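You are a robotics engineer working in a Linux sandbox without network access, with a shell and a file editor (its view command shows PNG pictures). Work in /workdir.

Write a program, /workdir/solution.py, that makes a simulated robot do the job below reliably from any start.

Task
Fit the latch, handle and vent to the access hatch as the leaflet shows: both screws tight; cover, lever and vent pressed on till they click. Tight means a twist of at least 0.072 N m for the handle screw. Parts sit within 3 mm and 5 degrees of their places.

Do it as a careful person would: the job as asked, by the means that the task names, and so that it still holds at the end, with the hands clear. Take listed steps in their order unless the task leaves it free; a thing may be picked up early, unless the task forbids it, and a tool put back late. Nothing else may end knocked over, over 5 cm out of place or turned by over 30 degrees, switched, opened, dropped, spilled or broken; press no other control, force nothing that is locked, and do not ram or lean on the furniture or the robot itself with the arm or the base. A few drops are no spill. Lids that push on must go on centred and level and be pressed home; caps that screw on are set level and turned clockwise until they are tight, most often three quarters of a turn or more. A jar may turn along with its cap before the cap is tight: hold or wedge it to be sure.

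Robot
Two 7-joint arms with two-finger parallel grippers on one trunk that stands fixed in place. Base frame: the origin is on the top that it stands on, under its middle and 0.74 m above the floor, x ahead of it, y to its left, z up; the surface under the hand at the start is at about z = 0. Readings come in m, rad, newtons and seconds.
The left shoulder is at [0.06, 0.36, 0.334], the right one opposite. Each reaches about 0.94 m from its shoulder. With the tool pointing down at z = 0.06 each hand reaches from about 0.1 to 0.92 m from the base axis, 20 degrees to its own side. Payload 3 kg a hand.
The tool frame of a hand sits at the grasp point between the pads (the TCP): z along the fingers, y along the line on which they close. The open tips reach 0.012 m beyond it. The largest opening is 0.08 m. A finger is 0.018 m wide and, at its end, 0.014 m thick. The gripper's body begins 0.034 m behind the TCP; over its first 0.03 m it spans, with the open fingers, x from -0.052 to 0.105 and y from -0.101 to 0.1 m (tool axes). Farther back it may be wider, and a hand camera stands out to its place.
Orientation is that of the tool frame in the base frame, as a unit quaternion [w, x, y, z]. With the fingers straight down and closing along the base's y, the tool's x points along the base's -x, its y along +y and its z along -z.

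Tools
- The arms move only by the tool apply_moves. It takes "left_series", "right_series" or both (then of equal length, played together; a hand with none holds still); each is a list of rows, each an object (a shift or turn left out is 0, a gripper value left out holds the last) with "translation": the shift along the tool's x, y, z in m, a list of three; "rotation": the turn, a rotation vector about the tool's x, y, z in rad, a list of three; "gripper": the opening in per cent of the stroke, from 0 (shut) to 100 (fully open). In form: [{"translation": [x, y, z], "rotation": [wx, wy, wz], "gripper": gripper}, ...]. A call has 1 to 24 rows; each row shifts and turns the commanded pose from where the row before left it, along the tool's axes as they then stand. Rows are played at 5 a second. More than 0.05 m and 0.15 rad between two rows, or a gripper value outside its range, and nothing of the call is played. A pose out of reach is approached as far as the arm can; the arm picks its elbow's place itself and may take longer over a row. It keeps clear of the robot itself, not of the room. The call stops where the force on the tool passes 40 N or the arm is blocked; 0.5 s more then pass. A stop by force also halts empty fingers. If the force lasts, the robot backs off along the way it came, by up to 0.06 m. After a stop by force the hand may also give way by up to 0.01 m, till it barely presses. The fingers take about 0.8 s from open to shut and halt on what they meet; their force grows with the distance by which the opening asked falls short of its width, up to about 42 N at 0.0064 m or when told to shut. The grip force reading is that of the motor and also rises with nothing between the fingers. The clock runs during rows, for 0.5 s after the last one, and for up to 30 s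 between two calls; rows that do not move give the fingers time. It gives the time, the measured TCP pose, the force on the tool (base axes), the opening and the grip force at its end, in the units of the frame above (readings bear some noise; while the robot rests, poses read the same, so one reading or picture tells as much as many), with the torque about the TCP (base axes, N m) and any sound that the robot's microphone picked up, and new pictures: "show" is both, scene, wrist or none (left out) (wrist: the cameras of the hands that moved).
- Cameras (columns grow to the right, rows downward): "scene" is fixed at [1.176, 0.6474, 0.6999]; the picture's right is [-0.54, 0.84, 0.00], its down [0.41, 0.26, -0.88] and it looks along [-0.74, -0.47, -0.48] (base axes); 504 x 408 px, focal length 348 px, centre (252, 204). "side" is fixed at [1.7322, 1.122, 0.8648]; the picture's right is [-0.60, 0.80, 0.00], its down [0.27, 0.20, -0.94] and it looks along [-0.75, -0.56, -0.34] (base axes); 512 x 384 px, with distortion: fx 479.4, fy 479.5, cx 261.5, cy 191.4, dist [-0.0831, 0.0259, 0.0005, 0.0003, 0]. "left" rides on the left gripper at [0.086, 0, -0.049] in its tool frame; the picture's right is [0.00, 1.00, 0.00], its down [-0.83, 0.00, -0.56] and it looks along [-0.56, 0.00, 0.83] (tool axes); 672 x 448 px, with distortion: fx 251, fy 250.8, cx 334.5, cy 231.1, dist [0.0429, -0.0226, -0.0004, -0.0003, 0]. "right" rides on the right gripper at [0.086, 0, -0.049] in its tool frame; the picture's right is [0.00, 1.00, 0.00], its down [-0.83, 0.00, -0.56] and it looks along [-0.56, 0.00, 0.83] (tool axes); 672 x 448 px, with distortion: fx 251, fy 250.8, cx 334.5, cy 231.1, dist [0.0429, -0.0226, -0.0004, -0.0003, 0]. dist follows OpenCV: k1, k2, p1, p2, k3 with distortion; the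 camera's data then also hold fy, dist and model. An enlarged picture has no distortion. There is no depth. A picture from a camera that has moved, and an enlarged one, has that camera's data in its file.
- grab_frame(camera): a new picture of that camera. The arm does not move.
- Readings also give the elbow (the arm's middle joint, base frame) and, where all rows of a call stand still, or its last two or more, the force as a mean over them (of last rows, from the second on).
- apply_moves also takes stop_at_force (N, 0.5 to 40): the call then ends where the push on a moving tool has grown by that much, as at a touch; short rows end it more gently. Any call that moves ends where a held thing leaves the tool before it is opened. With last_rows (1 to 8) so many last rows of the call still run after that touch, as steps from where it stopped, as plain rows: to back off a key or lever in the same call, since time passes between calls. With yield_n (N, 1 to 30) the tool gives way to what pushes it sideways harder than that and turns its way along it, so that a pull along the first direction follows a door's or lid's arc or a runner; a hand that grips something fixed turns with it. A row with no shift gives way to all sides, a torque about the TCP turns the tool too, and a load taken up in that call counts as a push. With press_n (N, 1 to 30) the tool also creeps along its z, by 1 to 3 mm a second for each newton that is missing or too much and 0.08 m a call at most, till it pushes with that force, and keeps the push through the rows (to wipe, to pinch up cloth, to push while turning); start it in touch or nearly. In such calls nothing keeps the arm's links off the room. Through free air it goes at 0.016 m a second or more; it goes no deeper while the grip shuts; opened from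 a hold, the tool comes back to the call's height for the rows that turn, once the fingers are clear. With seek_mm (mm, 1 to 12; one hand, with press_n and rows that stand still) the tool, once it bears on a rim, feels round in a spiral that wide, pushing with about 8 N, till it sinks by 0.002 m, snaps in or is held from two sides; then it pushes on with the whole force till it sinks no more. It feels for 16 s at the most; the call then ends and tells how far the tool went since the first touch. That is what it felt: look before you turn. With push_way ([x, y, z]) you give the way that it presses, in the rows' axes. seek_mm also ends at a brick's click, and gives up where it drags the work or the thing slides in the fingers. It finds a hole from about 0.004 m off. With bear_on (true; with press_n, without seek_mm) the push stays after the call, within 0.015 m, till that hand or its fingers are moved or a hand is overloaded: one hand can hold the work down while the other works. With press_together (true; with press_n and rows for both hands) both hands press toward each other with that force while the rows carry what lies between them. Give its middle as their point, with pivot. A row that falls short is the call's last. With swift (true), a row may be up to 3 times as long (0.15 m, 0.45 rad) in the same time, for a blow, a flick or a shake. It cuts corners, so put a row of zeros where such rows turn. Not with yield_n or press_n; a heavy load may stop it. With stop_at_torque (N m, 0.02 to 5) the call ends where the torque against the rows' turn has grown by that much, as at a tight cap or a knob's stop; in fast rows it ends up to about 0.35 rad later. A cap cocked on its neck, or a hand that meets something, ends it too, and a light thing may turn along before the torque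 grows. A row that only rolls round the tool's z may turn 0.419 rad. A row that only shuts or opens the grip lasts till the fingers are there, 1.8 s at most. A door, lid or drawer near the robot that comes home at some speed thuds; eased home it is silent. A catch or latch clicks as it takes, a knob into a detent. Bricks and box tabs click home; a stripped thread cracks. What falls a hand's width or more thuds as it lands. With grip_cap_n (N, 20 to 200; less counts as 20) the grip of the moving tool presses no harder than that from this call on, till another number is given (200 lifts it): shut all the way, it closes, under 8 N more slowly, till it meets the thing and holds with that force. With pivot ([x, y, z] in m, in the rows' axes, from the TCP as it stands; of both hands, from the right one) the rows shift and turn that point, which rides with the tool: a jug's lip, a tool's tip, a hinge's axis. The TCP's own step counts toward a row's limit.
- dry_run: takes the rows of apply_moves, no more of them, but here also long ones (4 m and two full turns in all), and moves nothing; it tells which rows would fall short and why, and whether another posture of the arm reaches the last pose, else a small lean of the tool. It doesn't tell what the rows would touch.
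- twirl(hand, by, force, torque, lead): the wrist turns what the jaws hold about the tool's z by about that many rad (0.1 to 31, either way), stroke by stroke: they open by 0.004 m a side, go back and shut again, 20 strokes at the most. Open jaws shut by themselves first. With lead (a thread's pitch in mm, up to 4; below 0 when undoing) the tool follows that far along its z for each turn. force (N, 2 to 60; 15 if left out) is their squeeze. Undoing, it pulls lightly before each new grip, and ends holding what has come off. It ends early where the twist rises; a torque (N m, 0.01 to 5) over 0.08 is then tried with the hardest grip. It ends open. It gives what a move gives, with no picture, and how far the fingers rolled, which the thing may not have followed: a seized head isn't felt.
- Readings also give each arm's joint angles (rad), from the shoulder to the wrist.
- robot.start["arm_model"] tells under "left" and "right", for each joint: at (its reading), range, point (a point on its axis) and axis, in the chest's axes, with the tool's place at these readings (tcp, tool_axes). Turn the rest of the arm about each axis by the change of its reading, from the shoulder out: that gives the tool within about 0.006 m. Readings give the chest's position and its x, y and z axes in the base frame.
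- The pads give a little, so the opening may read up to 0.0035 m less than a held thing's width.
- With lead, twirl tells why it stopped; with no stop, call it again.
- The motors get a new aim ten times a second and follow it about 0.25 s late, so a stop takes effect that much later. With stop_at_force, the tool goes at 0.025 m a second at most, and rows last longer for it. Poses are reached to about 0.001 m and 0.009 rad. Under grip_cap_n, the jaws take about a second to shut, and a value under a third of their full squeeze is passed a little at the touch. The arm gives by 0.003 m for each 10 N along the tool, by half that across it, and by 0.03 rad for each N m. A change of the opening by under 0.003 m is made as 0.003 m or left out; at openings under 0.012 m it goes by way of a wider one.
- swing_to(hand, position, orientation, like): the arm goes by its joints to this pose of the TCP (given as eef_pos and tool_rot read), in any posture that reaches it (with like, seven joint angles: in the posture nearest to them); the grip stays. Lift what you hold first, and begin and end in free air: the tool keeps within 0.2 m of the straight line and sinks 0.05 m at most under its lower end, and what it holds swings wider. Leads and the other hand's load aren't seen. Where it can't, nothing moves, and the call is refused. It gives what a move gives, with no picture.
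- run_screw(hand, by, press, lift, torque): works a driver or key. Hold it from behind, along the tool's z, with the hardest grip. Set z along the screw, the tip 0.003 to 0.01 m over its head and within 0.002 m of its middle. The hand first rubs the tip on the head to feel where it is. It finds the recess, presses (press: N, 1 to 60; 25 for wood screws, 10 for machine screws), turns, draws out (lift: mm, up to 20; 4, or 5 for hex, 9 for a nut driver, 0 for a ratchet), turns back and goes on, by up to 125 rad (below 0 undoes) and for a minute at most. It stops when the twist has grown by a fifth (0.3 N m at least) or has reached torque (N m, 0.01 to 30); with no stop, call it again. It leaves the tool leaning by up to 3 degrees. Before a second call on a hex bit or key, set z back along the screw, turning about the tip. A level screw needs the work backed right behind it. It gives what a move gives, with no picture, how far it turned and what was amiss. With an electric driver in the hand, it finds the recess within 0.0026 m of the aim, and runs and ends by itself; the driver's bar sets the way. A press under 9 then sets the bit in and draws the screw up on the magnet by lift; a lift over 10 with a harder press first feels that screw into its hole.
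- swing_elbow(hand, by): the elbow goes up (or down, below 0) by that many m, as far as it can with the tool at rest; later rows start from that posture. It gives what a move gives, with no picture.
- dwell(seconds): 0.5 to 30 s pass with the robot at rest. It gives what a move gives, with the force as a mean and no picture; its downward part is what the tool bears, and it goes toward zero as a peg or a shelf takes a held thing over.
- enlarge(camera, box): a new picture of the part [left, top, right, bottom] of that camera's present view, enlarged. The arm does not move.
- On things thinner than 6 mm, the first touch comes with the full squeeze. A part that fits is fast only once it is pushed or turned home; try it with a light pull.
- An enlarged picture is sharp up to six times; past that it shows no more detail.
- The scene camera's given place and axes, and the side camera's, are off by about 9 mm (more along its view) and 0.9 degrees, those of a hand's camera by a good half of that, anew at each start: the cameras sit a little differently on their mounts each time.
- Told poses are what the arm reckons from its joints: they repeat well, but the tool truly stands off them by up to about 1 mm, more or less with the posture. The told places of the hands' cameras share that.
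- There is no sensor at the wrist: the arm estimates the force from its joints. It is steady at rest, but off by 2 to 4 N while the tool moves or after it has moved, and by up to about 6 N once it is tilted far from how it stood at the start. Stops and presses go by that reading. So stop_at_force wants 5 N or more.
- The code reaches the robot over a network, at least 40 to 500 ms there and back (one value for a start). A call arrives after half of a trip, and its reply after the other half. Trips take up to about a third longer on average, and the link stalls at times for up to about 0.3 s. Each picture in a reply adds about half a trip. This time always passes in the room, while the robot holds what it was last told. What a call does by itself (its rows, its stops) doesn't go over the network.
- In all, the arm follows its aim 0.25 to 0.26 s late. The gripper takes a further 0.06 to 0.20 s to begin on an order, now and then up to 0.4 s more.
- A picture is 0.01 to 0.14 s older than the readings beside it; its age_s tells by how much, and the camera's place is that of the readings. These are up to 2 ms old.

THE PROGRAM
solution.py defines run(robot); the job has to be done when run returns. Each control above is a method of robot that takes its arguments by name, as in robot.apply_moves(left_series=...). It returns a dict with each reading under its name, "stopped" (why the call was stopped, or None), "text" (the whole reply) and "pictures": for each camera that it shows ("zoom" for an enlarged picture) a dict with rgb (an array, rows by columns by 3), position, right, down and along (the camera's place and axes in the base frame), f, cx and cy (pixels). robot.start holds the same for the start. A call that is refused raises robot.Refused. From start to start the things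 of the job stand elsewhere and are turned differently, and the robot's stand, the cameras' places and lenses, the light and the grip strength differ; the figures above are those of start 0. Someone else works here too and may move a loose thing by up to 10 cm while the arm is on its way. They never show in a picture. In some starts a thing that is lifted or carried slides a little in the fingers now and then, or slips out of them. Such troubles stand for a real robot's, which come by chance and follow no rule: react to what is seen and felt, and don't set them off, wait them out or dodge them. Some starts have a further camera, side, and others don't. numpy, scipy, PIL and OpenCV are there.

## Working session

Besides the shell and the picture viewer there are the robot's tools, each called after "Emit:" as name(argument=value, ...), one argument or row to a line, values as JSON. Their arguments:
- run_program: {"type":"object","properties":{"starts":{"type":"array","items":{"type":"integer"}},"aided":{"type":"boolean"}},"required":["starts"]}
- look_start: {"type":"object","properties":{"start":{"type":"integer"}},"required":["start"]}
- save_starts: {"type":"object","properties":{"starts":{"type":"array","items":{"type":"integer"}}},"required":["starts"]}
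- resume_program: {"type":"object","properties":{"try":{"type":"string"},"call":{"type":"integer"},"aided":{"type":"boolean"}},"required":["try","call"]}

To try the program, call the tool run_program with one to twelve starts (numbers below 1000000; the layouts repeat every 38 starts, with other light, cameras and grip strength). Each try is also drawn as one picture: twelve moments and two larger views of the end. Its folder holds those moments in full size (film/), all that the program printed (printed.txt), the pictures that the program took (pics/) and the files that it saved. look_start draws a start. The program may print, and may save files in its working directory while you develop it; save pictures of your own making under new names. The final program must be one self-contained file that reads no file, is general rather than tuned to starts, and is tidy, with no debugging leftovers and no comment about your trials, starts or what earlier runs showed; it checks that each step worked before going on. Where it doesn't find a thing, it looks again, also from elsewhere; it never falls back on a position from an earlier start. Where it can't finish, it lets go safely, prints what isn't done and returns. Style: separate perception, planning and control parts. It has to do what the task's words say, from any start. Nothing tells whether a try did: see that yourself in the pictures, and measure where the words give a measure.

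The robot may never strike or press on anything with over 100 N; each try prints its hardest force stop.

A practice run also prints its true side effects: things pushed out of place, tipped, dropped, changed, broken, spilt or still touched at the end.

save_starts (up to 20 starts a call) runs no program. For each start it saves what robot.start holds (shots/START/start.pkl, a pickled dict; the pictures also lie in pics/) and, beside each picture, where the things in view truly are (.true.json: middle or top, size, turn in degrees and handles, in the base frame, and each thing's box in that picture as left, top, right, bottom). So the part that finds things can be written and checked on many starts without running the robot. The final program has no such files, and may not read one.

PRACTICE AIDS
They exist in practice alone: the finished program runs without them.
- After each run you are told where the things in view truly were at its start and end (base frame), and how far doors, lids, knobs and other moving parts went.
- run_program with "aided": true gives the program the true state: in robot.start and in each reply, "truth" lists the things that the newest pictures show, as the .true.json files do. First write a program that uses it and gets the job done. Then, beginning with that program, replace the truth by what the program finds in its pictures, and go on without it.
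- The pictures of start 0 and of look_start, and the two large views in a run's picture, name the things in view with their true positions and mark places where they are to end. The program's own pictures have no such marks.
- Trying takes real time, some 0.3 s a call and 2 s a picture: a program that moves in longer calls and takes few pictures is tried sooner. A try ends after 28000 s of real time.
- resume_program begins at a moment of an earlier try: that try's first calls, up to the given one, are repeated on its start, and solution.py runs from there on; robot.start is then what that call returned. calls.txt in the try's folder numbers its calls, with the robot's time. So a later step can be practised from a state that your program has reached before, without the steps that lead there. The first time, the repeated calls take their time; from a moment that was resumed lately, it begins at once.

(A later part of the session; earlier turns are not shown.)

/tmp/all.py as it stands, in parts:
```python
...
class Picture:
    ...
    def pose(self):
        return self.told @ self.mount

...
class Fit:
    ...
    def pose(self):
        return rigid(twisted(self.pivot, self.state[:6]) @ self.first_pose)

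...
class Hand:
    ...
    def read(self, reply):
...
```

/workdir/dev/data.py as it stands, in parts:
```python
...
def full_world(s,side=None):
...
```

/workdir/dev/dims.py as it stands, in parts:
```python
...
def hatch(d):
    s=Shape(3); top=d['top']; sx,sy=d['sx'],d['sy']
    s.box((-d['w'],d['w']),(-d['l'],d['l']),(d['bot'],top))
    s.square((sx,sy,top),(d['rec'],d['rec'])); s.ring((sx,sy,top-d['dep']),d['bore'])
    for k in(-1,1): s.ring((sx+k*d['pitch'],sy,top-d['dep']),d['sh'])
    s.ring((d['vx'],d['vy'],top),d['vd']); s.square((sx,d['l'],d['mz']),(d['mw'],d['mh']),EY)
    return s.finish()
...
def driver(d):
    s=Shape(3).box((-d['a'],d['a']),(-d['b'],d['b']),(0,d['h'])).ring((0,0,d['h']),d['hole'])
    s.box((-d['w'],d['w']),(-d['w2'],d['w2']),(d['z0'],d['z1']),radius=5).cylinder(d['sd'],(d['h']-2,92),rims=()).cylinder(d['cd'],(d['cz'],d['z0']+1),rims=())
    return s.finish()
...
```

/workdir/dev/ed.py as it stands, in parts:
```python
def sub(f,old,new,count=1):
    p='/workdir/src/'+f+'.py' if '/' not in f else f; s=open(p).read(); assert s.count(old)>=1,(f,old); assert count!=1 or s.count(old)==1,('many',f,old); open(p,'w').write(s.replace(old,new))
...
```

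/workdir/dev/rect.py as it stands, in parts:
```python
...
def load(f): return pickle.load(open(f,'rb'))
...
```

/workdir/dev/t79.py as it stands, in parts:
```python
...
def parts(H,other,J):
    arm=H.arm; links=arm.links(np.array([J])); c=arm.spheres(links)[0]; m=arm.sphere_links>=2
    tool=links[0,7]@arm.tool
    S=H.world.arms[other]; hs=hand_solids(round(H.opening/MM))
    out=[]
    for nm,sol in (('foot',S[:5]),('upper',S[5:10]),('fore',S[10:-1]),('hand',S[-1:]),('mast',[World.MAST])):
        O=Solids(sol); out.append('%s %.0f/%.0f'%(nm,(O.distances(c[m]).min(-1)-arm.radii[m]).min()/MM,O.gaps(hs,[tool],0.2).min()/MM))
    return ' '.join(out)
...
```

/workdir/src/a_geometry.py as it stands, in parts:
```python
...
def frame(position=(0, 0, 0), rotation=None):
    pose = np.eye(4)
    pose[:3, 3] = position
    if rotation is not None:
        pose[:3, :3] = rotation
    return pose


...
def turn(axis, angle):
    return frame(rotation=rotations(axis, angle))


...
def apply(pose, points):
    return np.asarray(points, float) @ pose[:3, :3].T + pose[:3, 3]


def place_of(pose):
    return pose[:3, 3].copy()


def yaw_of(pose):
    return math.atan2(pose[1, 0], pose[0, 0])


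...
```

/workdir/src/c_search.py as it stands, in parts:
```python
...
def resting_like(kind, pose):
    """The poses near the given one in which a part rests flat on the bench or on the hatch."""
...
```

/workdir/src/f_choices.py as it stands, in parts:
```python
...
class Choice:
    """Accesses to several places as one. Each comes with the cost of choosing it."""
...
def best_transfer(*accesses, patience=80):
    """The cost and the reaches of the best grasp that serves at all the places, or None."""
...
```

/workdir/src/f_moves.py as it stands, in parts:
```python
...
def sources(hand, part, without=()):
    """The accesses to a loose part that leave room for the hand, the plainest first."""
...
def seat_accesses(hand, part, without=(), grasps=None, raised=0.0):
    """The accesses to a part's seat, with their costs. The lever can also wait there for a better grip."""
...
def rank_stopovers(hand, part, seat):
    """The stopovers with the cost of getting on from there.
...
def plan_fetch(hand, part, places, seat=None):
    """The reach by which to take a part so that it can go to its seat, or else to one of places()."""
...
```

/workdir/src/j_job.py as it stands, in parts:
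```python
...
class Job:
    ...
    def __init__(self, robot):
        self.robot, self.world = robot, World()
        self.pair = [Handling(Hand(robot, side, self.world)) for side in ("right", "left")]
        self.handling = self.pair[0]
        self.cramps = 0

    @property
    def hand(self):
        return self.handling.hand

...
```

View /workdir/pics/m.png

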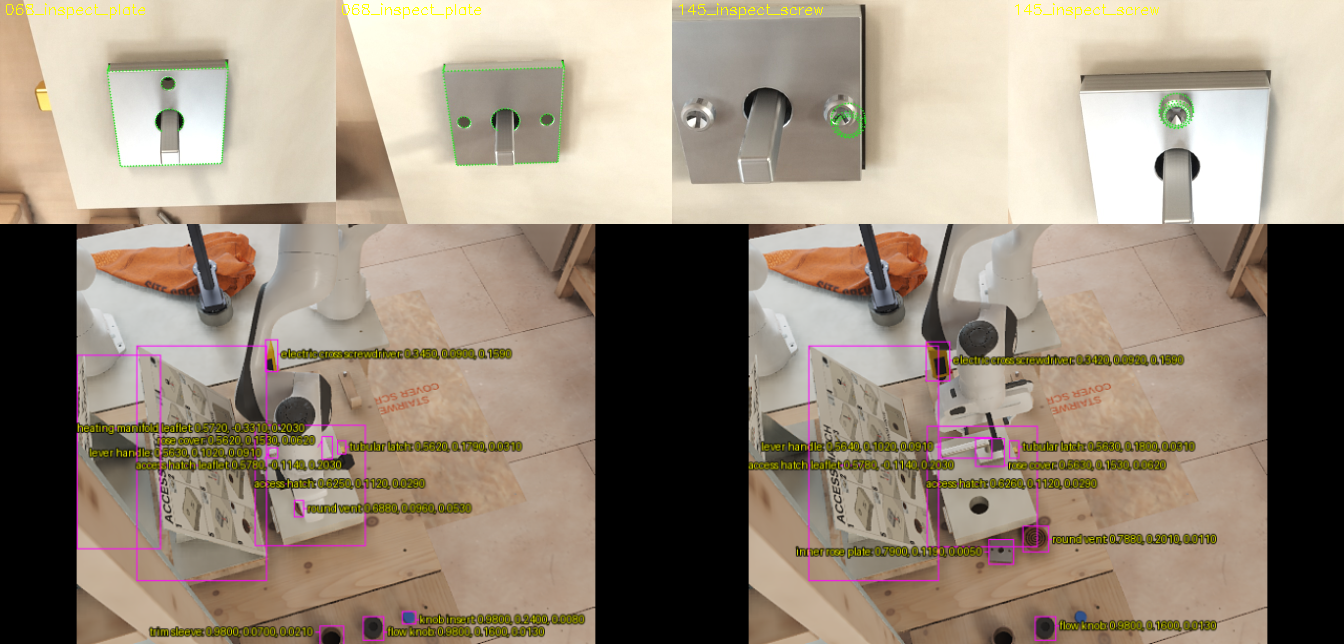

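```bash
cd /workdir/dev; export OMP_NUM_THREADS=1; (timeout 500 python3 t25.py 22 > o1 2>&1 &); timeout 500 python3 t25.py 25 3 > o2 2>&1; cat o1 o2 | cut -c1-300; sed -n 30,70p t25.py | cut -c1-260
```

```text
22 spi:23/23 c6 (fir:16/16) fir:46/38 (sec:7/7) sec:46/38 way:lever [no way 0] FAIL lever **LIFT (lev:7/7) <38/52> lev:7/7 59s
25 spi:23/23 c5 (fir:29/29) fir:46/38 (sec:29/29) sec:46/38 (lev:22/7) <30/60> lev:0/0 46s
3 park latch [520, 15] HATCH [ 45. 120.] 15 (lat:0/0) spi:45/45 way:first screw HATCH [  0. -30.] 0 (fir:1/1) fir:46/38 (sec:14/14) sec:46/38 (lev:37/52) <30/60> lev:0/0 105s
    def swap(s):
        set_hand(s.L,plan_rest(s.L)); s.L=s.L.other; s.log.append('**SWAP '+s.L.side)
    def run(s):
        main=s.L; s.dp=s.w.driver.pose
        for part in s.w.parts:
            if s.L is not main: s.swap()
            if part.kind is COVER: s.w.driver.pose=s.dp
            for cramps in range(4):
                if cramps==2: s.swap(); s.w.driver.pose=s.dp
                if cramps%2: s.w.driver.pose=None; s.log.append('**LIFT')
                if s.one(part): break
            else: return False
    def one(s,part):
            w,L=s.w,s.L
            for attempt in range(7):
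                if not leaves_seats_free(w,w.hatch.pose[None]).all() and not s.move_hatch([]): return False
                seat=Choice(seat_accesses(L,part)); places=functools.cache(lambda:rank_stopovers(L,part,seat)); r=best_transfer(seat) and plan_fetch(L,part,places,seat)
                if not r:
                    if not s.make_way(part,seat): s.log.append('FAIL '+part.name); return False
                    continue
                s.take(part,r); r2=plan_delivery(L,part); r2=r2 and (0,r2)
                if r2 and (difference(r2[1].tool@r2[1].held,seated_like(w,part,r2[1].tool@r2[1].held))[1]>.7 or part.kind is LEVER and not holds_neck(inverse(r2[1].held))):
                    s.leave(part,r2[1]); s.log.append(f'<{lean(r)}/{lean(r2[1])}>'); continue
                if r2:
                    s.leave(part,r2[1]); part.pose=w.hatch.pose@part.seat.home; part.fitted=True
                    if part.kind in(SCREW,LEVER) or int(lean(r))>20 or r.cost>4: s.log.append(f'{part.name[:3]}:{lean(r)}/{lean(r2[1])}'+(' c%.0f'%r.cost if r.cost>4 else ''))
                    if part.kind is SCREW: part.pose=release_pose(w,part)
                    if part.name=='second screw':
                        for p in w.parts[4:6]: p.pose=w.hatch.pose@p.seat.home
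                        d=w.driver; tr=best_transfer(Access(L,DRIVER,s.dp,20*MM,[d],-0.08*EZ,wanted=grasps_of(DRIVER).poses[:,2,2]<-0.999))
                        if not tr: s.log.append('FAIL driver')
                    if part.kind in Job.PRESSED:
                        hh,op=Job.PRESSED[part.kind]; top=part.pose@shift(z=hh+.012); sp=L.space(op,[part]); T=[frame(place_of(top),downward(yaw_of(top)+y)) for y in np.arange(12)*30*DEG]
                        o=cheapest(sp,L.joints,[(0,[moved(t,EZ*.05),t]) for t,g in zip(T,sp.hand_gaps([moved(t,EZ*.003) for t in T])) if g>.5*MM],3)
                        if len(o)<3: s.log.append(f'PRESS {part.name} {len(o)}')
                    return True
                r2=plan_putting(L,part,places())
                if not r2: s.log.append('FAIL stop '+part.name); return False
                s.leave(part,r2[0]); s.log.append(f'({part.name[:3]}:{lean(r)}/{lean(r2[0])})')
            s.log.append('FAIL loop '+part.name); return False
def save(n,S): pickle.dump([(t.pose,t.fitted) for t in S.w.things],open(f'/tmp/state{n}.pkl','wb'))
```

View /workdir/runs/041_start402/film.png

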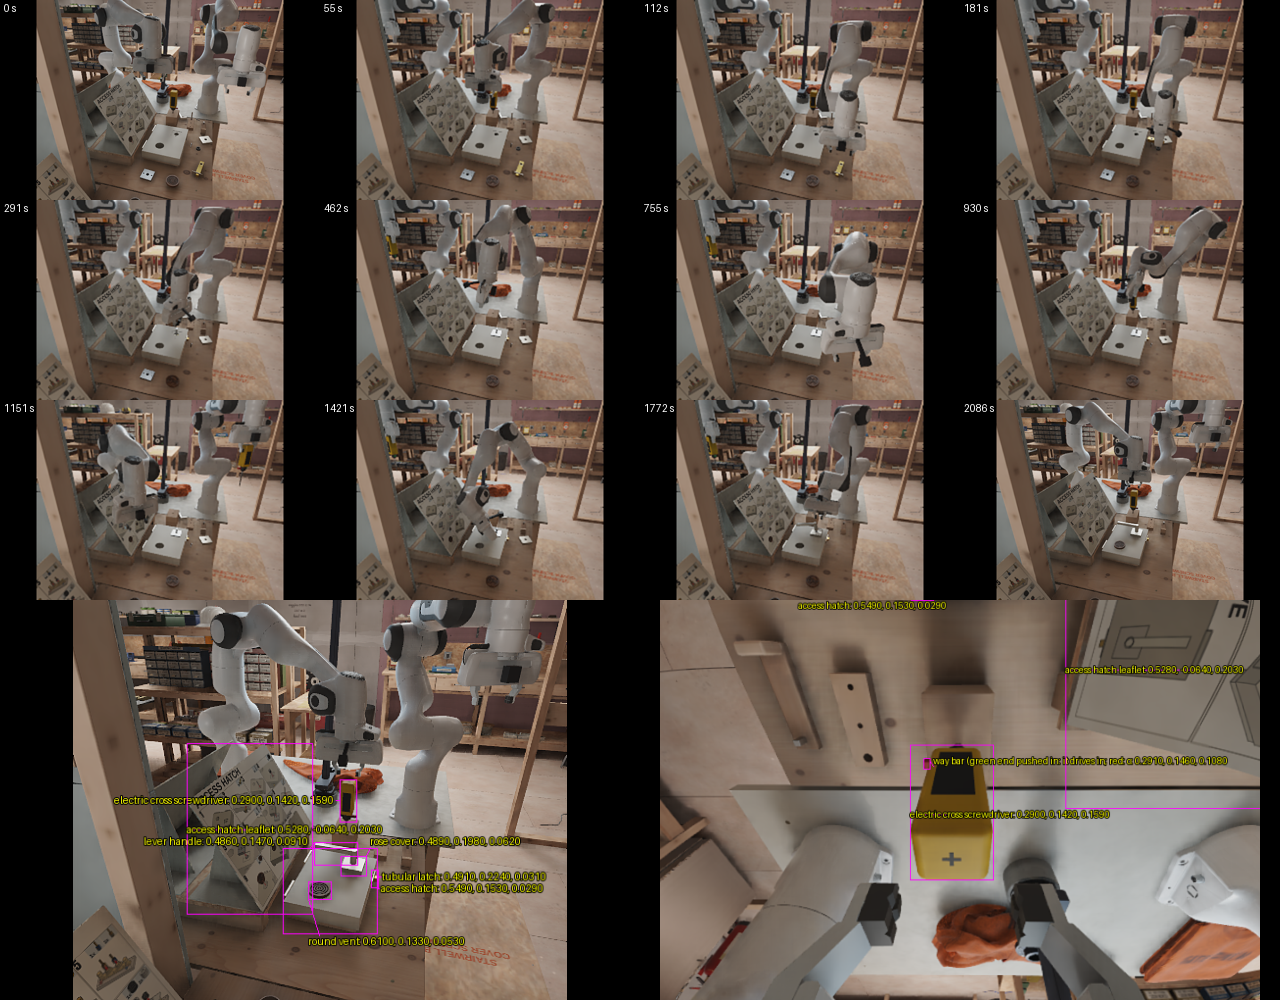

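```bash
cd /workdir/dev; cat > t95.py <<'EOF'
import sys,glob,json,numpy as np
# where close zooms look (bench level)
d='/workdir/runs/'+sys.argv[1]+'/pics/'; out=[]
for f in sorted(glob.glob(d+'*_zoom.json'),key=lambda f:int(f.split('/')[-1][:-10])):
    n=int(f.split('/')[-1][:-10])
    if not int(sys.argv[2])<=n<=int(sys.argv[3]): continue
    c=json.load(open(f)); c=c.get('camera',c); pos,r,dn,al=[np.array(c[k]) for k in('position','right','down','along')]
    ray=al+r*(336-c['cx'])/c['f']+dn*(224-c['cy'])/c['f']; t=(0.003-pos[2])/ray[2]; P=pos+t*ray
    if c['f']/t>6000: out.append('%d(%.0f,%.0f)'%(n,P[0]*1e3,P[1]*1e3))
print(' '.join(out))
EOF
python3 t95.py 041_start402 190 900; python3 - <<'EOF'
from data import *
for s in (22,25):
    w,L,T=full_world(s); print(s,[(p.name,(p.middle*1e3).round()[:2]) for p in w.parts if p.kind in (SCREW,LEVER)],(place_of(w.bench)*1e3).round())
EOF
```

```text
191(521,328) 194(527,326) 196(526,327) 250(223,303) 252(231,302) 298(222,303) 300(230,298) 345(228,303) 347(228,304) 373(228,304) 413(230,302) 416(223,301) 444(223,303) 447(230,298) 492(228,304) 494(228,304) 519(228,304) 558(230,302) 561(223,301) 590(222,303) 592(230,298) 636(227,304) 638(227,304) 663(228,303) 702(230,302) 705(224,301) 733(223,303) 735(230,298) 738(228,307) 762(603,225) 764(638,187) 778(463,178) 783(462,178) 795(500,288) 797(508,286) 799(507,288) 806(501,196) 817(573,208) 819(582,162) 832(523,180) 837(523,181)
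22 [('first screw', array([228., 304.])), ('second screw', array([505., 285.])), ('lever', array([197., 186.]))] [293. 140.   0.]
25 [('first screw', array([310., 159.])), ('second screw', array([256., 157.])), ('lever', array([352., 302.]))] [293.  90.   0.]
```

```bash
cd /workdir; sed -n 95,260p src/e_planning.py
```

```text
        self.round, self.poses, self.halves = (np.array(column) for column in zip(*placed))
        self.spans = self.extents(slice(None), self.poses[:, :3, :3])

    def distances(self, points):
        axes = self.poses[:, :3, :3]
        local = points @ np.hstack(list(axes)) - np.einsum("oj,oji->oi", self.poses[:, :3, 3], axes).ravel()
        local = np.abs(local).reshape(points.shape[:-1] + (-1, 3))
        local[..., self.round, 0] = np.hypot(local[..., self.round, 0], local[..., self.round, 1])
        local[..., self.round, 1] = 0
        beyond = local - self.halves
        return np.linalg.norm(np.maximum(beyond, 0), axis=-1) + np.minimum(beyond.max(-1), 0)

    def extents(self, index, axes):
        """How far solids reach along axes that are given in their own frames."""
        sizes = np.abs(axes) * self.halves[index, None]
        return sizes[..., 2] + np.where(self.round[index, None], np.hypot(sizes[..., 0], sizes[..., 1]),
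                                        sizes[..., 0] + sizes[..., 1])

    def lowest(self, poses):
        """The height of our lowest point, for each pose that we may be put in."""
        placed = np.asarray(poses)[:, None] @ self.poses
        return (placed[..., 2, 3] - self.extents(slice(None), placed[..., 2:3, :3])[..., 0]).min(1)

    def gaps(self, others, poses, far=0.03, enough=-np.inf):
        """For each pose of the other solids and each of these, at least how far it is from all of ours.

        A pose is not looked at further once one of its gaps is found to be under enough.
        """
        placed = np.asarray(poses)[:, None] @ others.poses
        centres, spans = placed[..., :3, 3], others.extents(slice(None), placed[..., :3, :3])
        gaps = np.full(placed.shape[:2], far)
        for o, pose in enumerate(self.poses):
            offsets = centres - pose[:3, 3]
            n, k = np.nonzero(np.all(np.abs(offsets) - spans - self.spans[o] < gaps[..., None], -1)
                              & (gaps.min(1, keepdims=True) >= enough))
            if not len(n):
                continue
            theirs, offset = placed[n, k, :3, :3].transpose(0, 2, 1) @ pose[:3, :3], offsets[n, k] @ pose[:3, :3]
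            apart = np.full(len(n), -np.inf)
            for axes_of in (self.face_axes, self.edge_axes):
                near = np.nonzero(apart < gaps[n, k])[0]
                if len(near):
                    axes = axes_of(theirs[near], offset[near])
                    along = np.abs(axes @ offset[near, :, None])[..., 0] - self.extents([o], axes)
                    along -= others.extents(k[near], axes @ theirs[near].transpose(0, 2, 1))
                    apart[near] = np.maximum(apart[near], along.max(1))
            gaps[n, k] = np.minimum(gaps[n, k], apart)
        return gaps

    @staticmethod
    def face_axes(theirs, offset):
        radial = unit(offset[:, None] * (1, 1, 0) + 1e-7)
        return np.concatenate([np.broadcast_to(np.eye(3), theirs.shape), theirs, radial], 1)

    @staticmethod
    def edge_axes(theirs, _):
        return unit(np.concatenate([theirs @ skew(axis) for axis in np.eye(3)], 1) + 1e-7)


@functools.lru_cache(maxsize=None)
def hand_solids(millimetres):
    return Solids(hand_shape(millimetres * MM).solids)


class Space:
    """The room that one arm has, with its fingers at some opening and maybe a load between them.

    A load is a kind and its pose in the tool frame.
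    """

    BODY_MARGIN = np.where(np.arange(len(hand_shape(0).solids)) < 8, 0, 2 * MM)
    ARM_MARGIN = 8 * MM
    FOOT_MARGIN, LOW_FOOT_MARGIN = 18 * MM, 13 * MM
    FREE = 12 * MM
    CLUTTER = 56 * MM

    def __init__(self, world, arm, opening, load=None, without=()):
        self.world, self.arm, self.load = world, arm, load
        self.obstacles = world.obstacles(arm.side, without)
        self.hand = hand_solids(round(opening / MM))
        self.carried = None if load is None else Solids(load[0].shape.placed(load[1]))

    def hand_gaps(self, poses):
        return (self.obstacles.gaps(self.hand, poses) - self.BODY_MARGIN).min(1)

    def gaps(self, poses):
        """The clearance in free air, which begins above whatever may lie on the bench unnoticed."""
        gaps = np.minimum(self.hand_gaps(poses), self.hand.lowest(poses) - self.CLUTTER)
        if self.load is not None:
            gaps = np.min([gaps, self.obstacles.gaps(self.carried, poses).min(1),
                           self.carried.lowest(poses) - self.CLUTTER], 0)
        return gaps

    def arm_gaps(self, joints):
        """The clearance of the links from the room, and of forearm and hand from the arm's own foot."""
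        arm, links = self.arm, self.arm.links(joints)
        centres, tools = arm.spheres(links), links[:, 7] @ arm.tool
        moving, lower, outer = arm.sphere_links >= 2, arm.sphere_links <= 2, arm.sphere_links >= 5
        room = self.obstacles.distances(centres[:, moving]).min(-1) - arm.radii[moving]
        own = (np.linalg.norm(centres[:, outer, None] - centres[:, None, arm.sphere_links <= 1], axis=-1)
               - arm.radii[outer, None] - arm.radii[arm.sphere_links <= 1])
        in_tool = (centres[:, lower] - tools[:, None, :3, 3]) @ tools[:, :3, :3]
        is_low = centres[:, lower, 2] < arm.shoulder[2] - 0.15
        hand = self.hand.distances(in_tool).min(-1) - arm.radii[lower] - self.LOW_FOOT_MARGIN * is_low
        return np.min([room.min(1) - self.ARM_MARGIN, own.min((1, 2)) - self.FOOT_MARGIN, hand.min(1)], 0)

    def postures(self, *poses):
        """Postures at the first pose from which the arm can glide through the others, and their costs.

        In a glide the arm goes on to whichever posture is nearest.
        """
        later = None
        for index, pose in reversed(list(enumerate(poses))):
            joints = self.arm.postures(pose)
            costs = np.where(self.arm.slack(joints) > 0.02, 0.0, np.inf)
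            if later is not None:
                distance, angle = difference(pose, poses[index + 1])
                nearest = np.linalg.norm(joints[:, None] - later[0], axis=-1).argmin(1)
                is_smooth = np.abs(joints - later[0][nearest]).max(1) < 0.2 + 6 * distance + 1.5 * angle
                costs = np.maximum(costs, np.where(is_smooth, later[1][nearest], np.inf))
            good = np.nonzero(costs < np.inf)[0]
            if len(good):
                gaps = self.arm_gaps(joints[good])
                crowding = np.where(gaps < 0, np.inf, 1.5 * np.maximum(1 - gaps / (20 * MM), 0))
                costs[good] = np.maximum(costs[good], self.arm.strain(joints[good]) + crowding)
            later = joints, costs
            if not np.any(costs < np.inf):
                break
        return joints[costs < np.inf], costs[costs < np.inf]

    def ranked_postures(self, now, *poses):
        """Unlike ones of these postures with their costs, the best first for an arm that comes from the given one."""
        joints, costs = self.postures(*poses)
        costs = costs + 0.3 * np.abs(joints - now).max(1) + 0.1 * np.linalg.norm(joints - now, axis=1)
        while np.any(costs < np.inf):
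            best = joints[np.argmin(costs)]
            yield best, costs.min()
            costs[np.abs(joints - best).max(1) < 0.8] = np.inf

    def best_posture(self, now, *poses):
        return next(self.ranked_postures(now, *poses), (None, np.inf))

    def lifted(self, pose, least=0.0):
        """The pose raised till the hand is in free air, or None."""
        poses = np.array([moved(pose, EZ * height) for height in np.arange(least, least + 0.24, 0.01)])
        free = np.nonzero(self.gaps(poses) > self.FREE + 4 * MM)[0]
        return poses[free[0]] if len(free) else None

    def can_swing(self, a, b):
        shares = np.linspace(0, 1, 3 + int(np.abs(b - a).sum() / 0.06))
        joints = a + shares[:, None] * (b - a)
        tools = self.arm.links(joints)[:, 7] @ self.arm.tool
        places = tools[:, :3, 3]
        line = places[0] + shares[:, None] * (places[-1] - places[0])
        if np.linalg.norm(places - line, axis=1).max() > 0.16 or places[:, 2].min() < line[:, 2].min() - 0.04:
            return False
        if self.load is not None:
            overhang, leans = self.world.overhang(places), np.arccos(-tools[:, 2, 2].clip(-1, 1))
            if overhang.max() > max(overhang[[0, -1]].max() + 5 * MM, -0.04):
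                return False
            if leans.max() > leans[[0, -1]].max() + 25 * DEG:
                return False
        for gaps, wanted in ((self.gaps(tools), self.FREE), (self.arm_gaps(joints), 0)):
            if gaps.min() < min(wanted, gaps[0] - 1 * MM, max(gaps[-1] - 1 * MM, wanted / 2)):
                return False
        return True
```

```bash
cd /workdir; cat src/f_choices.py; sed -n 141,215p src/f_moves.py
```

```text
# ======================================================================================
# Planning: views and grasps
# ======================================================================================

def downward(yaw, pitch=0.0):
    """The tool pointing down with its camera facing along yaw; pitch turns the camera downward."""
    return rotations(EZ, yaw) @ rotations(EY, pitch) @ np.diag([-1.0, 1.0, -1.0])


def cheapest(space, now, options, count=1, limit=12):
    """Of options (cost, poses), so many of the best that the arm can reach, as (cost, poses, posture)."""
    found = []
    for cost, poses in sorted(options, key=lambda option: option[0]):
        if len(found) >= limit or len(found) >= count and cost >= found[count - 1][0]:
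            break
        posture, strain = space.best_posture(now, *poses)
        if posture is not None:
            found = sorted([*found, (cost + strain, poses, posture)], key=lambda option: option[0])
    return found[:count]


def plan_views(hand, points, distance, slant, earlier=(), azimuth=None, without=()):
    """Tool poses that show the points well, and from another side than earlier eyes did."""
    space, solids, middle = hand.space(), hand.world.solids(without), points.mean(0)
    offset = place_of(hand.TOLD_MOUNT)
    options = []
    for around, lean, scale in itertools.product(np.arange(16) * math.pi / 8, (0, -14 * DEG, 14 * DEG), (1, 1.4, 1.9)):
        way = bearing(around, slant + lean)
        eye = middle + way * distance * scale
        cost = 5 * hidden(points, eye, solids).mean() + abs(lean) + 1.5 * (scale - 1)
        cost += sum(4 * max(0.0, 0.8 - angle_between(way, other - middle)) for other in earlier)
        cost += 0 if azimuth is None else 2 * abs(wrap(around - azimuth))
        rotation = downward(around + math.pi, max(0.0, 26 * DEG - slant - lean) + min(0.0, 45 * DEG - slant - lean))
        pose = frame(eye - rotation @ offset, rotation)
        if hand.load is not None:
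            cost += 8 * pose[2, 3] + 30 * max(0.0, hand.world.overhang(place_of(pose)) + 0.06)
        options.append((cost + 0.2 * difference(pose, hand.pose)[1], [pose]))
    free = space.gaps([poses[0] for _, poses in options]) > Space.FREE + 5 * MM
    return cheapest(space, hand.joints, itertools.compress(options, free), 4)


def plan_rest(hand):
    """A pose high over the arm's own foot, out of the other arm's way."""
    side = np.sign(hand.arm.shoulder[1])
    return frame(hand.arm.shoulder + (0.27, 0.14 * side, 0.17), downward(0.5 * side))


class Grasps:
    """Ways to hold a part: tool poses in its frame, the points pinched, the widths there and costs."""

    TIP = 12 * MM

    def __init__(self, rows):
        self.poses, self.points, self.widths, self.costs = (np.array(column) for column in zip(*rows))

    @classmethod
    def in_use(cls, hand):
        return cls([(inverse(hand.load[1]), np.zeros(3), hand.opening + 1 * MM, 0.0)])


@functools.lru_cache(maxsize=None)
def grasps_of(kind):
    """All the ways to hold a kind of part in which only the pads touch it."""
    rows, own = [], Solids(kind.shape.solids)
    for rank, (point, axis, width, past) in enumerate(kind.pinches):
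        spots = [(0, depth) for depth in np.linspace(3 * MM, Grasps.TIP - past, 7 if past < 9 * MM else 1)]
        if 0 < past < 9 * MM:
            spots += itertools.product((-4.5 * MM, 4.5 * MM), np.arange(5 * MM, Grasps.TIP - past, 1.7 * MM)[[0, -1]])
        poses, costs = [], []
        for sign, angle, (across, depth) in itertools.product((1, -1), np.arange(48) * 7.5 * DEG, spots):
            rotation = rotations(axis, angle) @ axes_from(np.cross(axis, EY if axis[0] == 1 else EX), sign * axis)
            shallow = (depth - 3 * MM) / max(Grasps.TIP - past - 3 * MM, 1 * MM)
            poses.append(frame(point - rotation @ (across, 0, depth), rotation))
            costs.append(0.15 * rank + 0.8 * shallow ** 2 + 40 * abs(across))
        gaps = own.gaps(hand_solids(round(width / MM + 3)), poses)
        clear = (gaps[:, 4:].min(1) > 1 * MM) & (gaps[:, :4].min(1) > 0.8 * MM)
        rows += [(poses[i], point, width, costs[i]) for i in np.nonzero(clear)[0]]
    return Grasps(rows)


Reach = collections.namedtuple("Reach", "cost grasp held opening tool out over is_nudged")


class Access:
    """The ways in which a hand can get at a part that is at some pose, to take it or to leave it there.

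    Empty, the hand comes from "out" or goes there; with the part it passes through "over".
    The part travels the given way for its last stretch. With a nudge, a turn about the vertical
    and a shift toward one finger, the hand stands off by so much and the closing fingers move the part.
    """

    def __init__(self, hand, kind, pose, play, without=(), way=-0.03 * EZ, grasps=None, wanted=True, nudge=(0, 0)):
        self.hand, self.kind, self.pose, self.way, self.without = hand, kind, pose, way, without
        self.grasps = grasps = grasps or grasps_of(kind)
        self.part, self.solved, self.is_nudged = Solids(kind.shape.placed(pose)), {}, any(nudge)
        copies = pose @ np.array(kind.symmetries)
        upward = np.einsum("ci,gij->gcj", copies[:, 2, :3], grasps.poses[:, :3, :3])
        lean, roll = np.arccos(-upward[..., 2].clip(-1, 1)), np.arcsin(np.abs(upward[..., 1]).clip(0, 1))
        most_roll = 8 * DEG if kind.is_round and len(grasps.costs) > 1 else 40 * DEG
        # Pinched by its ends, a part that is askew would be turned away instead of into line.
        wanted = wanted & ((grasps.widths < 1.6 * kind.radius) | (nudge[0] == 0))
        possible = (lean < 62 * DEG) & (roll < most_roll) & wanted[:, None]
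        self.grasp, self.copy = np.nonzero(possible)
        self.costs = 0.6 * (lean[possible] / (30 * DEG)) ** 2 + 2 * roll[possible]
        self.tools = copies[self.copy] @ grasps.poses[self.grasp]
        room = play + 2 * abs(nudge[1]) + min(2 * kind.radius, 0.06) * math.sin(abs(nudge[0]))
        self.openings = np.minimum(grasps.widths[self.grasp] + room, hand.FULL_OPENING)
        if self.is_nudged:
            points = (np.einsum("nij,nj->ni", copies[self.copy, :3, :3], grasps.points[self.grasp])
                      + copies[self.copy, :3, 3])
            self.tools[:, :3, 3] -= points
            self.tools = turn(EZ, nudge[0]) @ self.tools
            self.tools[:, :3, 3] += points + unit(self.tools[:, :3, 1] * (1, 1, 0)) * nudge[1]
        for tool in hand.world.mishaps:
            self.costs[(np.einsum("nij,ij->n", self.tools[:, :3, :3], tool[:3, :3]) > 2.93)
                       & (np.linalg.norm(self.tools[:, :3, 3] - tool[:3, 3], axis=1) < 15 * MM)] = np.inf
        self.obstacles = hand.world.obstacles(hand.side, without)
        for opening in set(self.openings):
            these = np.nonzero(self.openings == opening)[0]
            self.costs[these] += self.tightness(opening, self.tools[these])
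        self.priors = np.full(len(grasps.costs), np.inf)
        np.minimum.at(self.priors, self.grasp, self.costs)
        self.usable = self.priors < np.inf

    def tightness(self, opening, tools):
        fingers = hand_solids(round(opening / MM))
        gaps = self.obstacles.gaps(fingers, tools, 8 * MM, 0.0) - Space.BODY_MARGIN
        tips, body = gaps[:, :4].min(1), gaps[:, 4:].min(1)
        free = (tips > 0.5 * MM) & (body > 0)
        if self.is_nudged and free.any():
            free[free] = self.part.gaps(fingers, tools[free], 2 * MM).min(1) > 1.5 * MM
        tightness = 0.4 * np.maximum(1 - tips / (2 * MM), 0) + 0.5 * np.maximum(1 - body / (6 * MM), 0)
        return np.where(free, tightness, np.inf)

    def way_out(self, space, tool):
        """The poses by which the empty hand gets clear: straight up, or first back along the fingers."""
        play = np.clip(self.part.gaps(space.hand, [tool]).min() - 1 * MM, 0, 2 * MM)
        for back in (0, 0.025, 0.045, 0.08):
            turning = tool @ shift(z=-back)
            poses = [blend(tool, turning, share) for share in np.linspace(0, 1, 7)[1:-1]]
            poses += [moved(turning, EZ * height) for height in np.arange(0, 0.25, 0.01)]
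            from_part = self.part.gaps(space.hand, poses).min(1)
            # Fingers that had to back out from under the part must be well clear of it before they rise.
            from_part[5:] -= 6 * MM if back else play
            gaps = np.minimum(space.hand_gaps(poses), from_part)
            free = np.nonzero(np.minimum(gaps, space.hand.lowest(poses) - Space.CLUTTER)[8:] > Space.FREE + 4 * MM)[0]
            if len(free) and gaps[:8 + free[0]].min() > 0:
                return [turning, poses[8 + free[0]]] if back else [poses[8 + free[0]]]
        return None

    def way_over(self, space, tool):
        """The poses by which the hand gets clear with the part. It may brush what the part lay against."""
        start = moved(tool, -self.way)
        upright = self.way[2] < 0
        for back in (0, 0.025, 0.045, 0.08) if upright else (0,):
            lifted = tool if back else start
            turning = moved(lifted, EZ * 3 * MM) @ shift(z=-back) if back else start
            over = space.lifted(turning)
            if over is not None:
                poses = [blend(a, b, share) for a, b in ((tool, turning), (turning, over))
                         for share in np.arange(1, 9) / 8]
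                brushing = self.obstacles.gaps(space.carried, [tool, *poses]).min(1)
                if space.hand_gaps(poses).min() > -0.5 * MM and brushing.min() > min(brushing[0], 0) - 2 * MM:
                    return [turning, over]
        return None

    def reach(self, row):
        hand, index, tool = self.hand, self.grasp[row], self.tools[row]
        empty = Space(hand.world, hand.arm, self.openings[row], None, self.without)
        held = inverse(self.kind.symmetries[self.copy[row]] @ self.grasps.poses[index])
        loaded = Space(hand.world, hand.arm, self.grasps.widths[index], (self.kind, held), self.without)
        if self.is_nudged:
            before, after = (self.obstacles.gaps(loaded.carried, [pose]).min()
                             for pose in (self.pose @ inverse(held), tool))
            if after < min(before, 0) - 1.5 * MM:
                return None
        if not len(empty.postures(tool)[0]):
            return None
        out = self.way_out(empty, tool)
        over = out and self.way_over(loaded, tool)
        if not over:
            return None
        cost = self.costs[row] + empty.best_posture(hand.joints, *out[::-1], tool, *over)[1]
        return Reach(cost, index, held, self.openings[row], tool, out, over, self.is_nudged) if cost < np.inf else None

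    def solve(self, index):
        """The best reach with one of the grasps, or None."""
        if index not in self.solved:
            rows, best = np.nonzero((self.grasp == index) & (self.costs < np.inf))[0], None
            priors = self.costs[rows] + [0.3 * difference(self.tools[row], self.hand.pose)[1] for row in rows]
            for prior, row in sorted(zip(priors, rows)):
                if best is not None and prior >= best.cost:
                    break
                reach = self.reach(row)
                best = reach if best is None or reach and reach.cost < best.cost else best
            self.solved[index] = best
            if best is None:
                self.priors[index], self.usable[index] = np.inf, False
        return self.solved[index]


class Choice:
    """Accesses to several places as one. Each comes with the cost of choosing it."""

    def __init__(self, options):
        self.options, self.grasps = options, options[0][1].grasps
        self.priors = np.min([cost + access.priors for cost, access in options], 0)
        self.usable = self.priors < np.inf

    def solve(self, index):
        reaches = [reach._replace(cost=reach.cost + cost) for cost, access in self.options
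                   if access.usable[index] and (reach := access.solve(index))]
        if not reaches:
            self.priors[index], self.usable[index] = np.inf, False
        return min(reaches, key=lambda reach: reach.cost, default=None)


def best_transfer(*accesses, patience=80):
    """The cost and the reaches of the best grasp that serves at all the places, or None."""
    grasps = accesses[0].grasps
    priors = grasps.costs + sum(access.priors for access in accesses)
    best, found = None, 0
    for _ in range(patience):
        index = np.argmin(priors)
        if priors[index] == np.inf or best is not None and (priors[index] > best[0] - 0.5 or found > 5):
            break
        reaches = list(itertools.takewhile(bool, (access.solve(index) for access in accesses)))
        alike = np.einsum("gij,ij->g", grasps.poses[:, :3, :3], grasps.poses[index, :3, :3]) > 2.9
        priors[alike] += 0.05 if len(reaches) == len(accesses) else 0.7
        priors[index] = np.inf
        if len(reaches) == len(accesses):
            found += 1
            cost = grasps.costs[index] + sum(reach.cost for reach in reaches)
            best = (cost, *reaches) if best is None or cost < best[0] else best
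    return best

def stopovers(world, part):
    """Poses in which the part can wait on the hatch's top, clear of its holes and of what is on it."""
    kind, others = part.kind, Solids(world.solids([part, world.hatch]))
    own = Solids(kind.shape.solids)
    spots = ((-40, -42), (45, 50), (-62, -48), (65, 52)) if kind.radius < 0.05 else ((-25, -45), (30, 45), (0, 0))
    for (x, y), up, step in itertools.product(spots, kind.ups, range(1 if kind in (VENT, CASSETTE) else 12)):
        yaw = 150 * DEG * step
        pose = world.hatch.pose @ kind.lying(up, x * MM, y * MM, yaw, HATCH_TOP + 0.5 * MM)
        corners = apply(inverse(world.hatch.pose) @ pose, kind.corners)[:, :2]
        if np.all(np.abs(corners) < (0.135, 0.105)) and others.gaps(own, [pose]).min() > 8 * MM:
            yield pose


def parking_places(world, part, keep_out):
    """Poses on the bench, with room around them and away from the solids that are to be kept clear."""
    kind = part.kind
    grid = apply(world.bench, [(x, y, 0) for x in np.arange(-0.08, 0.55, 0.015) for y in np.arange(-0.06, 0.25, 0.015)])
    low = Solids(world.solids([part]) + keep_out).distances(grid + 10 * MM * EZ).min(1) - kind.radius
    high = Solids(world.solids([part]) + keep_out).distances(grid + 70 * MM * EZ).min(1) - kind.radius
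    room = np.min([low, 0.6 * high, 0.02 - 1.5 * (world.overhang(grid) + kind.radius)], 0)
    up = max(kind.ups, key=lambda up: up @ (part.pose[2, :3] if part.pose is not None else EZ))
    for rank in range(5):
        best = np.argmax(room)
        if room[best] > 3 * MM:
            for step in range(1 if kind in (VENT, CASSETTE) else 8):
                yield rank, kind.lying(up, *grid[best, :2], yaw_of(world.bench) + 135 * DEG * step, 0.5 * MM)
        room[np.linalg.norm(grid - grid[best], axis=1) < 0.04] = -1


def as_held(hand, pose):
    """The pose in which the held part is when the fingers come straight down at the place of another pose."""
    kind, held = hand.load
    tool = frame((0, 0, Grasps.TIP), downward(yaw_of(pose)))
    lowest = min(apply(tool @ held, kind.corners)[:, 2].min(), 0)
    offset = apply(pose, kind.middle) - apply(tool @ held, kind.middle)
    return moved(tool @ held, (*offset[:2], apply(pose, kind.corners)[:, 2].min() + 1 * MM - lowest))


def rank_stopovers(hand, part, seat):
    """The stopovers with the cost of getting on from there.

    Those from which the part can go straight to its seat come first, then those that lie most like them.
    """
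    onward = [Access(hand, part.kind, moved(pose, -EZ * 0.7 * MM), 8 * MM, [part], wanted=seat.usable)
              for pose in stopovers(hand.world, part)]
    good = []
    for access in sorted(onward, key=lambda access: np.min(seat.grasps.costs + access.priors + seat.priors))[:16]:
        transfer = best_transfer(access, seat, patience=8)
        good += [(transfer[0], access.pose)] if transfer else []
    ups = [pose[2, :3] for _, pose in good] or [EZ]
    rest = [(20 + 10 * min(angle_between(access.pose[2, :3], up) for up in ups), access.pose) for access in onward]
    return [(cost, moved(pose, EZ * 0.7 * MM))
            for cost, pose in sorted(good + rest, key=lambda place: round(place[0], 1))]


def plan_putting(hand, part, places, source=None):
    """The reaches at the source (if the part is not held yet) and at the best of the places (cost, pose)."""
    best, found = (np.inf,), 0
    for cost, pose in places:
        if cost + 1 > best[0] or found >= 4:
            break
        if source is None:
            transfer = plan_leaving(hand, part, pose)
        else:
            transfer = best_transfer(source, Access(hand, part.kind, pose, 5 * MM, [part], wanted=source.usable),
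                                     patience=8)
        if transfer:
            best, found = min(best, (cost + transfer[0], *transfer[1:]), key=lambda option: option[0]), found + 1
    return best[1:]


def plan_fetch(hand, part, places, seat=None):
    """The reach by which to take a part so that it can go to its seat, or else to one of places()."""
    for source in itertools.islice(sources(hand, part), 6):
```

```bash
cd /workdir; sed -n 213,232p src/f_moves.py; cd dev; cat > t96.py <<'EOF'
from data import *
# how robust is the fetch of a part against small errors of its pose?
lay,idx=int(sys.argv[1]),int(sys.argv[2]); lift=len(sys.argv)>3 and 'lift' in sys.argv[3]; side='right' if len(sys.argv)>3 and 'right' in sys.argv[3] else None
w,L,T=full_world(lay,side); w.is_surveyed=True
for p in w.parts[4:6]: p.pose=resting_like(SCREW,p.pose)[0]
for p in w.parts[:min(idx,4) if idx<6 else idx]: p.pose=w.hatch.pose@p.seat.home; p.fitted=True
if lift: w.driver.pose=None
part=w.parts[idx]; base=part.pose; rg=np.random.default_rng(0)
print('pose',dict(mid=(part.middle*1e3).round(1),axis=base[:3,2].round(2)))
for k in range(8):
    d=rg.normal(0,1.0,2)*MM*(k>0); a=rg.normal(0,3)*DEG*(k>0); m=apply(base,part.kind.middle)
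    part.pose=frame(m+(*d,0))@turn(EZ,a)@frame(-m)@base; t=time.time()
    seat=Choice(seat_accesses(L,part)); r=plan_fetch(L,part,functools.cache(lambda:rank_stopovers(L,part,seat)),seat)
    n=[(int(s.usable.sum()),bool(best_transfer(s))) for s in itertools.islice(sources(L,part),6)]
    print((d/MM).round(1),'%.0f'%(a/DEG),r and 'cost %.1f lean %.0f nudged %d open %.0f yaw %.0f'%(r.cost,np.arccos(-r.tool[2,2])/DEG,r.is_nudged,r.opening/MM,yaw_of(r.tool)/DEG),n,'%.0fs'%(time.time()-t),flush=True)
EOF
export OMP_NUM_THREADS=1; (timeout 280 python3 t96.py 22 4 > o1 2>&1 &); timeout 280 python3 t96.py 22 4 lift > o2 2>&1; sleep 15; cat o1 o2 | cut -c1-200
```

```text
def plan_fetch(hand, part, places, seat=None):
    """The reach by which to take a part so that it can go to its seat, or else to one of places()."""
    for source in itertools.islice(sources(hand, part), 6):
        direct = seat and best_transfer(source, seat)
        if direct:
            return direct[1]
        reaches = best_transfer(source) and plan_putting(hand, part, places(), source)
        if reaches:
            return reaches[0]
    return None


def some_reaches(accesses, count=40):
    """Reaches with the hand turned in many different ways."""
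    found = []
    for access in itertools.islice(accesses, 8):
        costs = access.costs + access.grasps.costs[access.grasp]
        while costs.min() < np.inf and len(found) < count:
            row = np.argmin(costs)
            found += filter(None, [access.reach(row)])
pose {'mid': array([227.7, 304.3,   3.9]), 'axis': array([-0.3 , -0.95,  0.12])}
[ 0. -0.] 0 cost 8.1 lean 16 nudged 1 open 31 yaw 103 [(72, False), (72, False), (38, False), (42, False), (46, False), (68, True)] 15s
[ 0.1 -0.5] 1 None [(72, False), (72, False), (34, False), (42, False), (46, False), (66, False)] 11s
[1.3 0.9] -2 None [(70, False), (70, False), (38, False), (42, False), (46, False), (68, False)] 12s
[-1.3 -0.6] 0 None [(72, False), (108, False), (12, False), (36, False), (42, False), (46, False)] 10s
[-2.3 -0.2] -4 None [(108, False), (108, False), (20, False), (48, False), (62, False), (66, False)] 11s
[-0.7 -0.5] -1 None [(72, False), (108, False), (12, False), (36, False), (42, False), (46, False)] 9s
[0.4 1. ] -0 None [(72, False), (76, False), (16, False), (50, False), (42, False), (46, False)] 9s
[ 1.4 -0.7] 1 None [(72, False), (72, False), (34, False), (42, False), (46, False), (66, False)] 10s
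pose {'mid': array([227.7, 304.3,   3.9]), 'axis': array([-0.3 , -0.95,  0.12])}
[ 0. -0.] 0 cost 7.6 lean 16 nudged 1 open 31 yaw 103 [(72, False), (72, False), (38, False), (42, False), (46, False), (70, True)] 15s
[ 0.1 -0.5] 1 cost 7.7 lean 16 nudged 1 open 31 yaw 104 [(72, False), (72, False), (34, False), (42, False), (46, False), (68, True)] 15s
[1.3 0.9] -2 cost 9.9 lean 23 nudged 1 open 31 yaw 100 [(70, False), (70, False), (38, False), (42, False), (46, False), (70, True)] 15s
[-1.3 -0.6] 0 None [(72, False), (110, False), (12, False), (36, False), (42, False), (46, False)] 10s
[-2.3 -0.2] -4 None [(110, False), (110, False), (20, False), (48, False), (62, False), (66, False)] 10s
[-0.7 -0.5] -1 None [(72, False), (110, False), (12, False), (36, False), (42, False), (46, False)] 9s
[0.4 1. ] -0 None [(72, False), (76, False), (16, False), (50, False), (42, False), (46, False)] 9s
[ 1.4 -0.7] 1 cost 7.7 lean 16 nudged 1 open 31 yaw 104 [(72, False), (72, False), (34, False), (42, False), (46, False), (68, True)] 13s
```

```bash
cd /workdir/dev; sed -n 1,62p ../src/e_planning.py | grep -n "mishaps\|sounds\|is_surveyed"; grep -n "cramps" ../src/*.py | cut -c1-150; python3 - <<'EOF'
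from ed import *
sub('f_moves','''or else to one of places()."""
    for source in itertools.islice(sources(hand, part), 6):''','''or else to one of places().

    The more often the work has been cramped, the larger are the nudges that it considers.
    """
    for source in itertools.islice(sources(hand, part), 6 + 12 * hand.world.cramps):''')
s=open('/workdir/src/j_job.py').read()
s=s.replace("        self.cramps = 0\n","").replace("self.cramps","self.world.cramps")
open('/workdir/src/j_job.py','w').write(s)
s=open('t96.py').read()
s=s.replace("if lift: w.driver.pose=None","w.cramps=int(lift)+2*bool(side)\nif lift: w.driver.pose=None").replace("n=[(int(s.usable.sum()),bool(best_transfer(s))) for s in itertools.islice(sources(L,part),6)]","n=''.join(str(int(bool(best_transfer(s)))) for s in itertools.islice(sources(L,part),18)) if k<3 else ''")
open('t96.py','w').write(s)
EOF
grep -n "mishaps" -B3 -A3 ../src/e_planning.py | head -30
```

```text
49:        self.is_surveyed = False
54:        self.sounds = ""
55:        self.mishaps = []
../src/j_job.py:30:        self.cramps = 0
../src/j_job.py:60:        return self.pair[::-1] if self.cramps // 2 % 2 else self.pair
../src/j_job.py:82:        self.give_driver(helper if self.cramps % 2 or helper.held is self.world.driver else None)
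../src/j_job.py:352:        self.world.sounds, self.cramps = "", 0
../src/j_job.py:362:                    self.cramps += 1
52-        self.things = [self.hatch, self.driver, *self.parts]
53-        self.arms = {}
54-        self.sounds = ""
55:        self.mishaps = []
56-
57-    def riders(self):
58-        """The parts that are in or on the hatch."""
```

```bash
cd /workdir/dev; sed -n 36,56p ../src/e_planning.py; python3 - <<'EOF'
from ed import *
sub('e_planning',"        self.mishaps = []\n","        self.mishaps = []\n        self.cramps = 0\n")
EOF
export OMP_NUM_THREADS=1; (timeout 400 python3 t96.py 22 4 lift > o1 2>&1 &); timeout 200 python3 t96.py 25 5 > o2 2>&1;  timeout 200 python3 t96.py 25 5 lift >> o2 2>&1; cat o1 o2 | cut -c1-200
```

```text
    def middle(self):
        return apply(self.pose, self.kind.middle)


class World:
    """What is known about the room."""

    MAST = (False, shift(-0.03, 0, 0.5), np.array([0.11, 0.07, 0.5]))
    UNSEEN = (False, shift(0.85, 0, 0), np.array([0.65, 1.2, 0.37]))
    BENCH_TOP = np.array([[-0.2, -0.1], [0.57, 0.27]])

    def __init__(self):
        self.bench = None
        self.is_surveyed = False
        self.hatch, self.driver = Thing("hatch", HATCH), Thing("driver", DRIVER)
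        self.parts = [Thing(seat.name, seat.kind, seat=seat) for seat in SEATS]
        self.things = [self.hatch, self.driver, *self.parts]
        self.arms = {}
        self.sounds = ""
        self.mishaps = []

pose {'mid': array([227.7, 304.3,   3.9]), 'axis': array([-0.3 , -0.95,  0.12])}
[ 0. -0.] 0 cost 7.6 lean 16 nudged 1 open 31 yaw 103 000001000001110000 21s
[ 0.1 -0.5] 1 cost 7.7 lean 16 nudged 1 open 31 yaw 104 000001000001110100 21s
[1.3 0.9] -2 cost 9.9 lean 23 nudged 1 open 31 yaw 100 000001000001110000 20s
[-1.3 -0.6] 0 cost 7.7 lean 16 nudged 1 open 31 yaw 103  10s
[-2.3 -0.2] -4 cost 7.0 lean 14 nudged 1 open 36 yaw -156  14s
[-0.7 -0.5] -1 cost 9.9 lean 23 nudged 1 open 31 yaw 102  9s
[0.4 1. ] -0 cost 9.8 lean 23 nudged 1 open 31 yaw 102  10s
[ 1.4 -0.7] 1 cost 7.7 lean 16 nudged 1 open 31 yaw 104  10s
pose {'mid': array([256.1, 156.9,   3.9]), 'axis': array([ 0.9 , -0.42,  0.12])}
[ 0. -0.] 0 cost 8.1 lean 29 nudged 1 open 31 yaw 125 1 10s
[ 0.1 -0.5] 1 None  6s
[1.3 0.9] -2 cost 6.6 lean 29 nudged 1 open 31 yaw 123 11 10s
[-1.3 -0.6] 0 cost 9.1 lean 29 nudged 1 open 80 yaw 110  9s
[-2.3 -0.2] -4 cost 6.8 lean 29 nudged 1 open 31 yaw 121  7s
[-0.7 -0.5] -1 cost 6.1 lean 22 nudged 1 open 80 yaw 109  9s
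[0.4 1. ] -0 cost 7.7 lean 29 nudged 1 open 31 yaw 125  7s
[ 1.4 -0.7] 1 None  3s
pose {'mid': array([256.1, 156.9,   3.9]), 'axis': array([ 0.9 , -0.42,  0.12])}
[ 0. -0.] 0 cost 5.0 lean 22 nudged 1 open 31 yaw -55 1101 10s
[ 0.1 -0.5] 1 cost 5.6 lean 22 nudged 1 open 31 yaw -54 1001 10s
[1.3 0.9] -2 cost 4.3 lean 22 nudged 1 open 31 yaw -57 11111 11s
[-1.3 -0.6] 0 cost 5.2 lean 22 nudged 1 open 31 yaw -55  7s
[-2.3 -0.2] -4 cost 4.2 lean 22 nudged 1 open 31 yaw -59  8s
[-0.7 -0.5] -1 cost 4.6 lean 22 nudged 1 open 31 yaw -56  7s
[0.4 1. ] -0 cost 5.0 lean 22 nudged 1 open 31 yaw -55  7s
[ 1.4 -0.7] 1 None  3s
```

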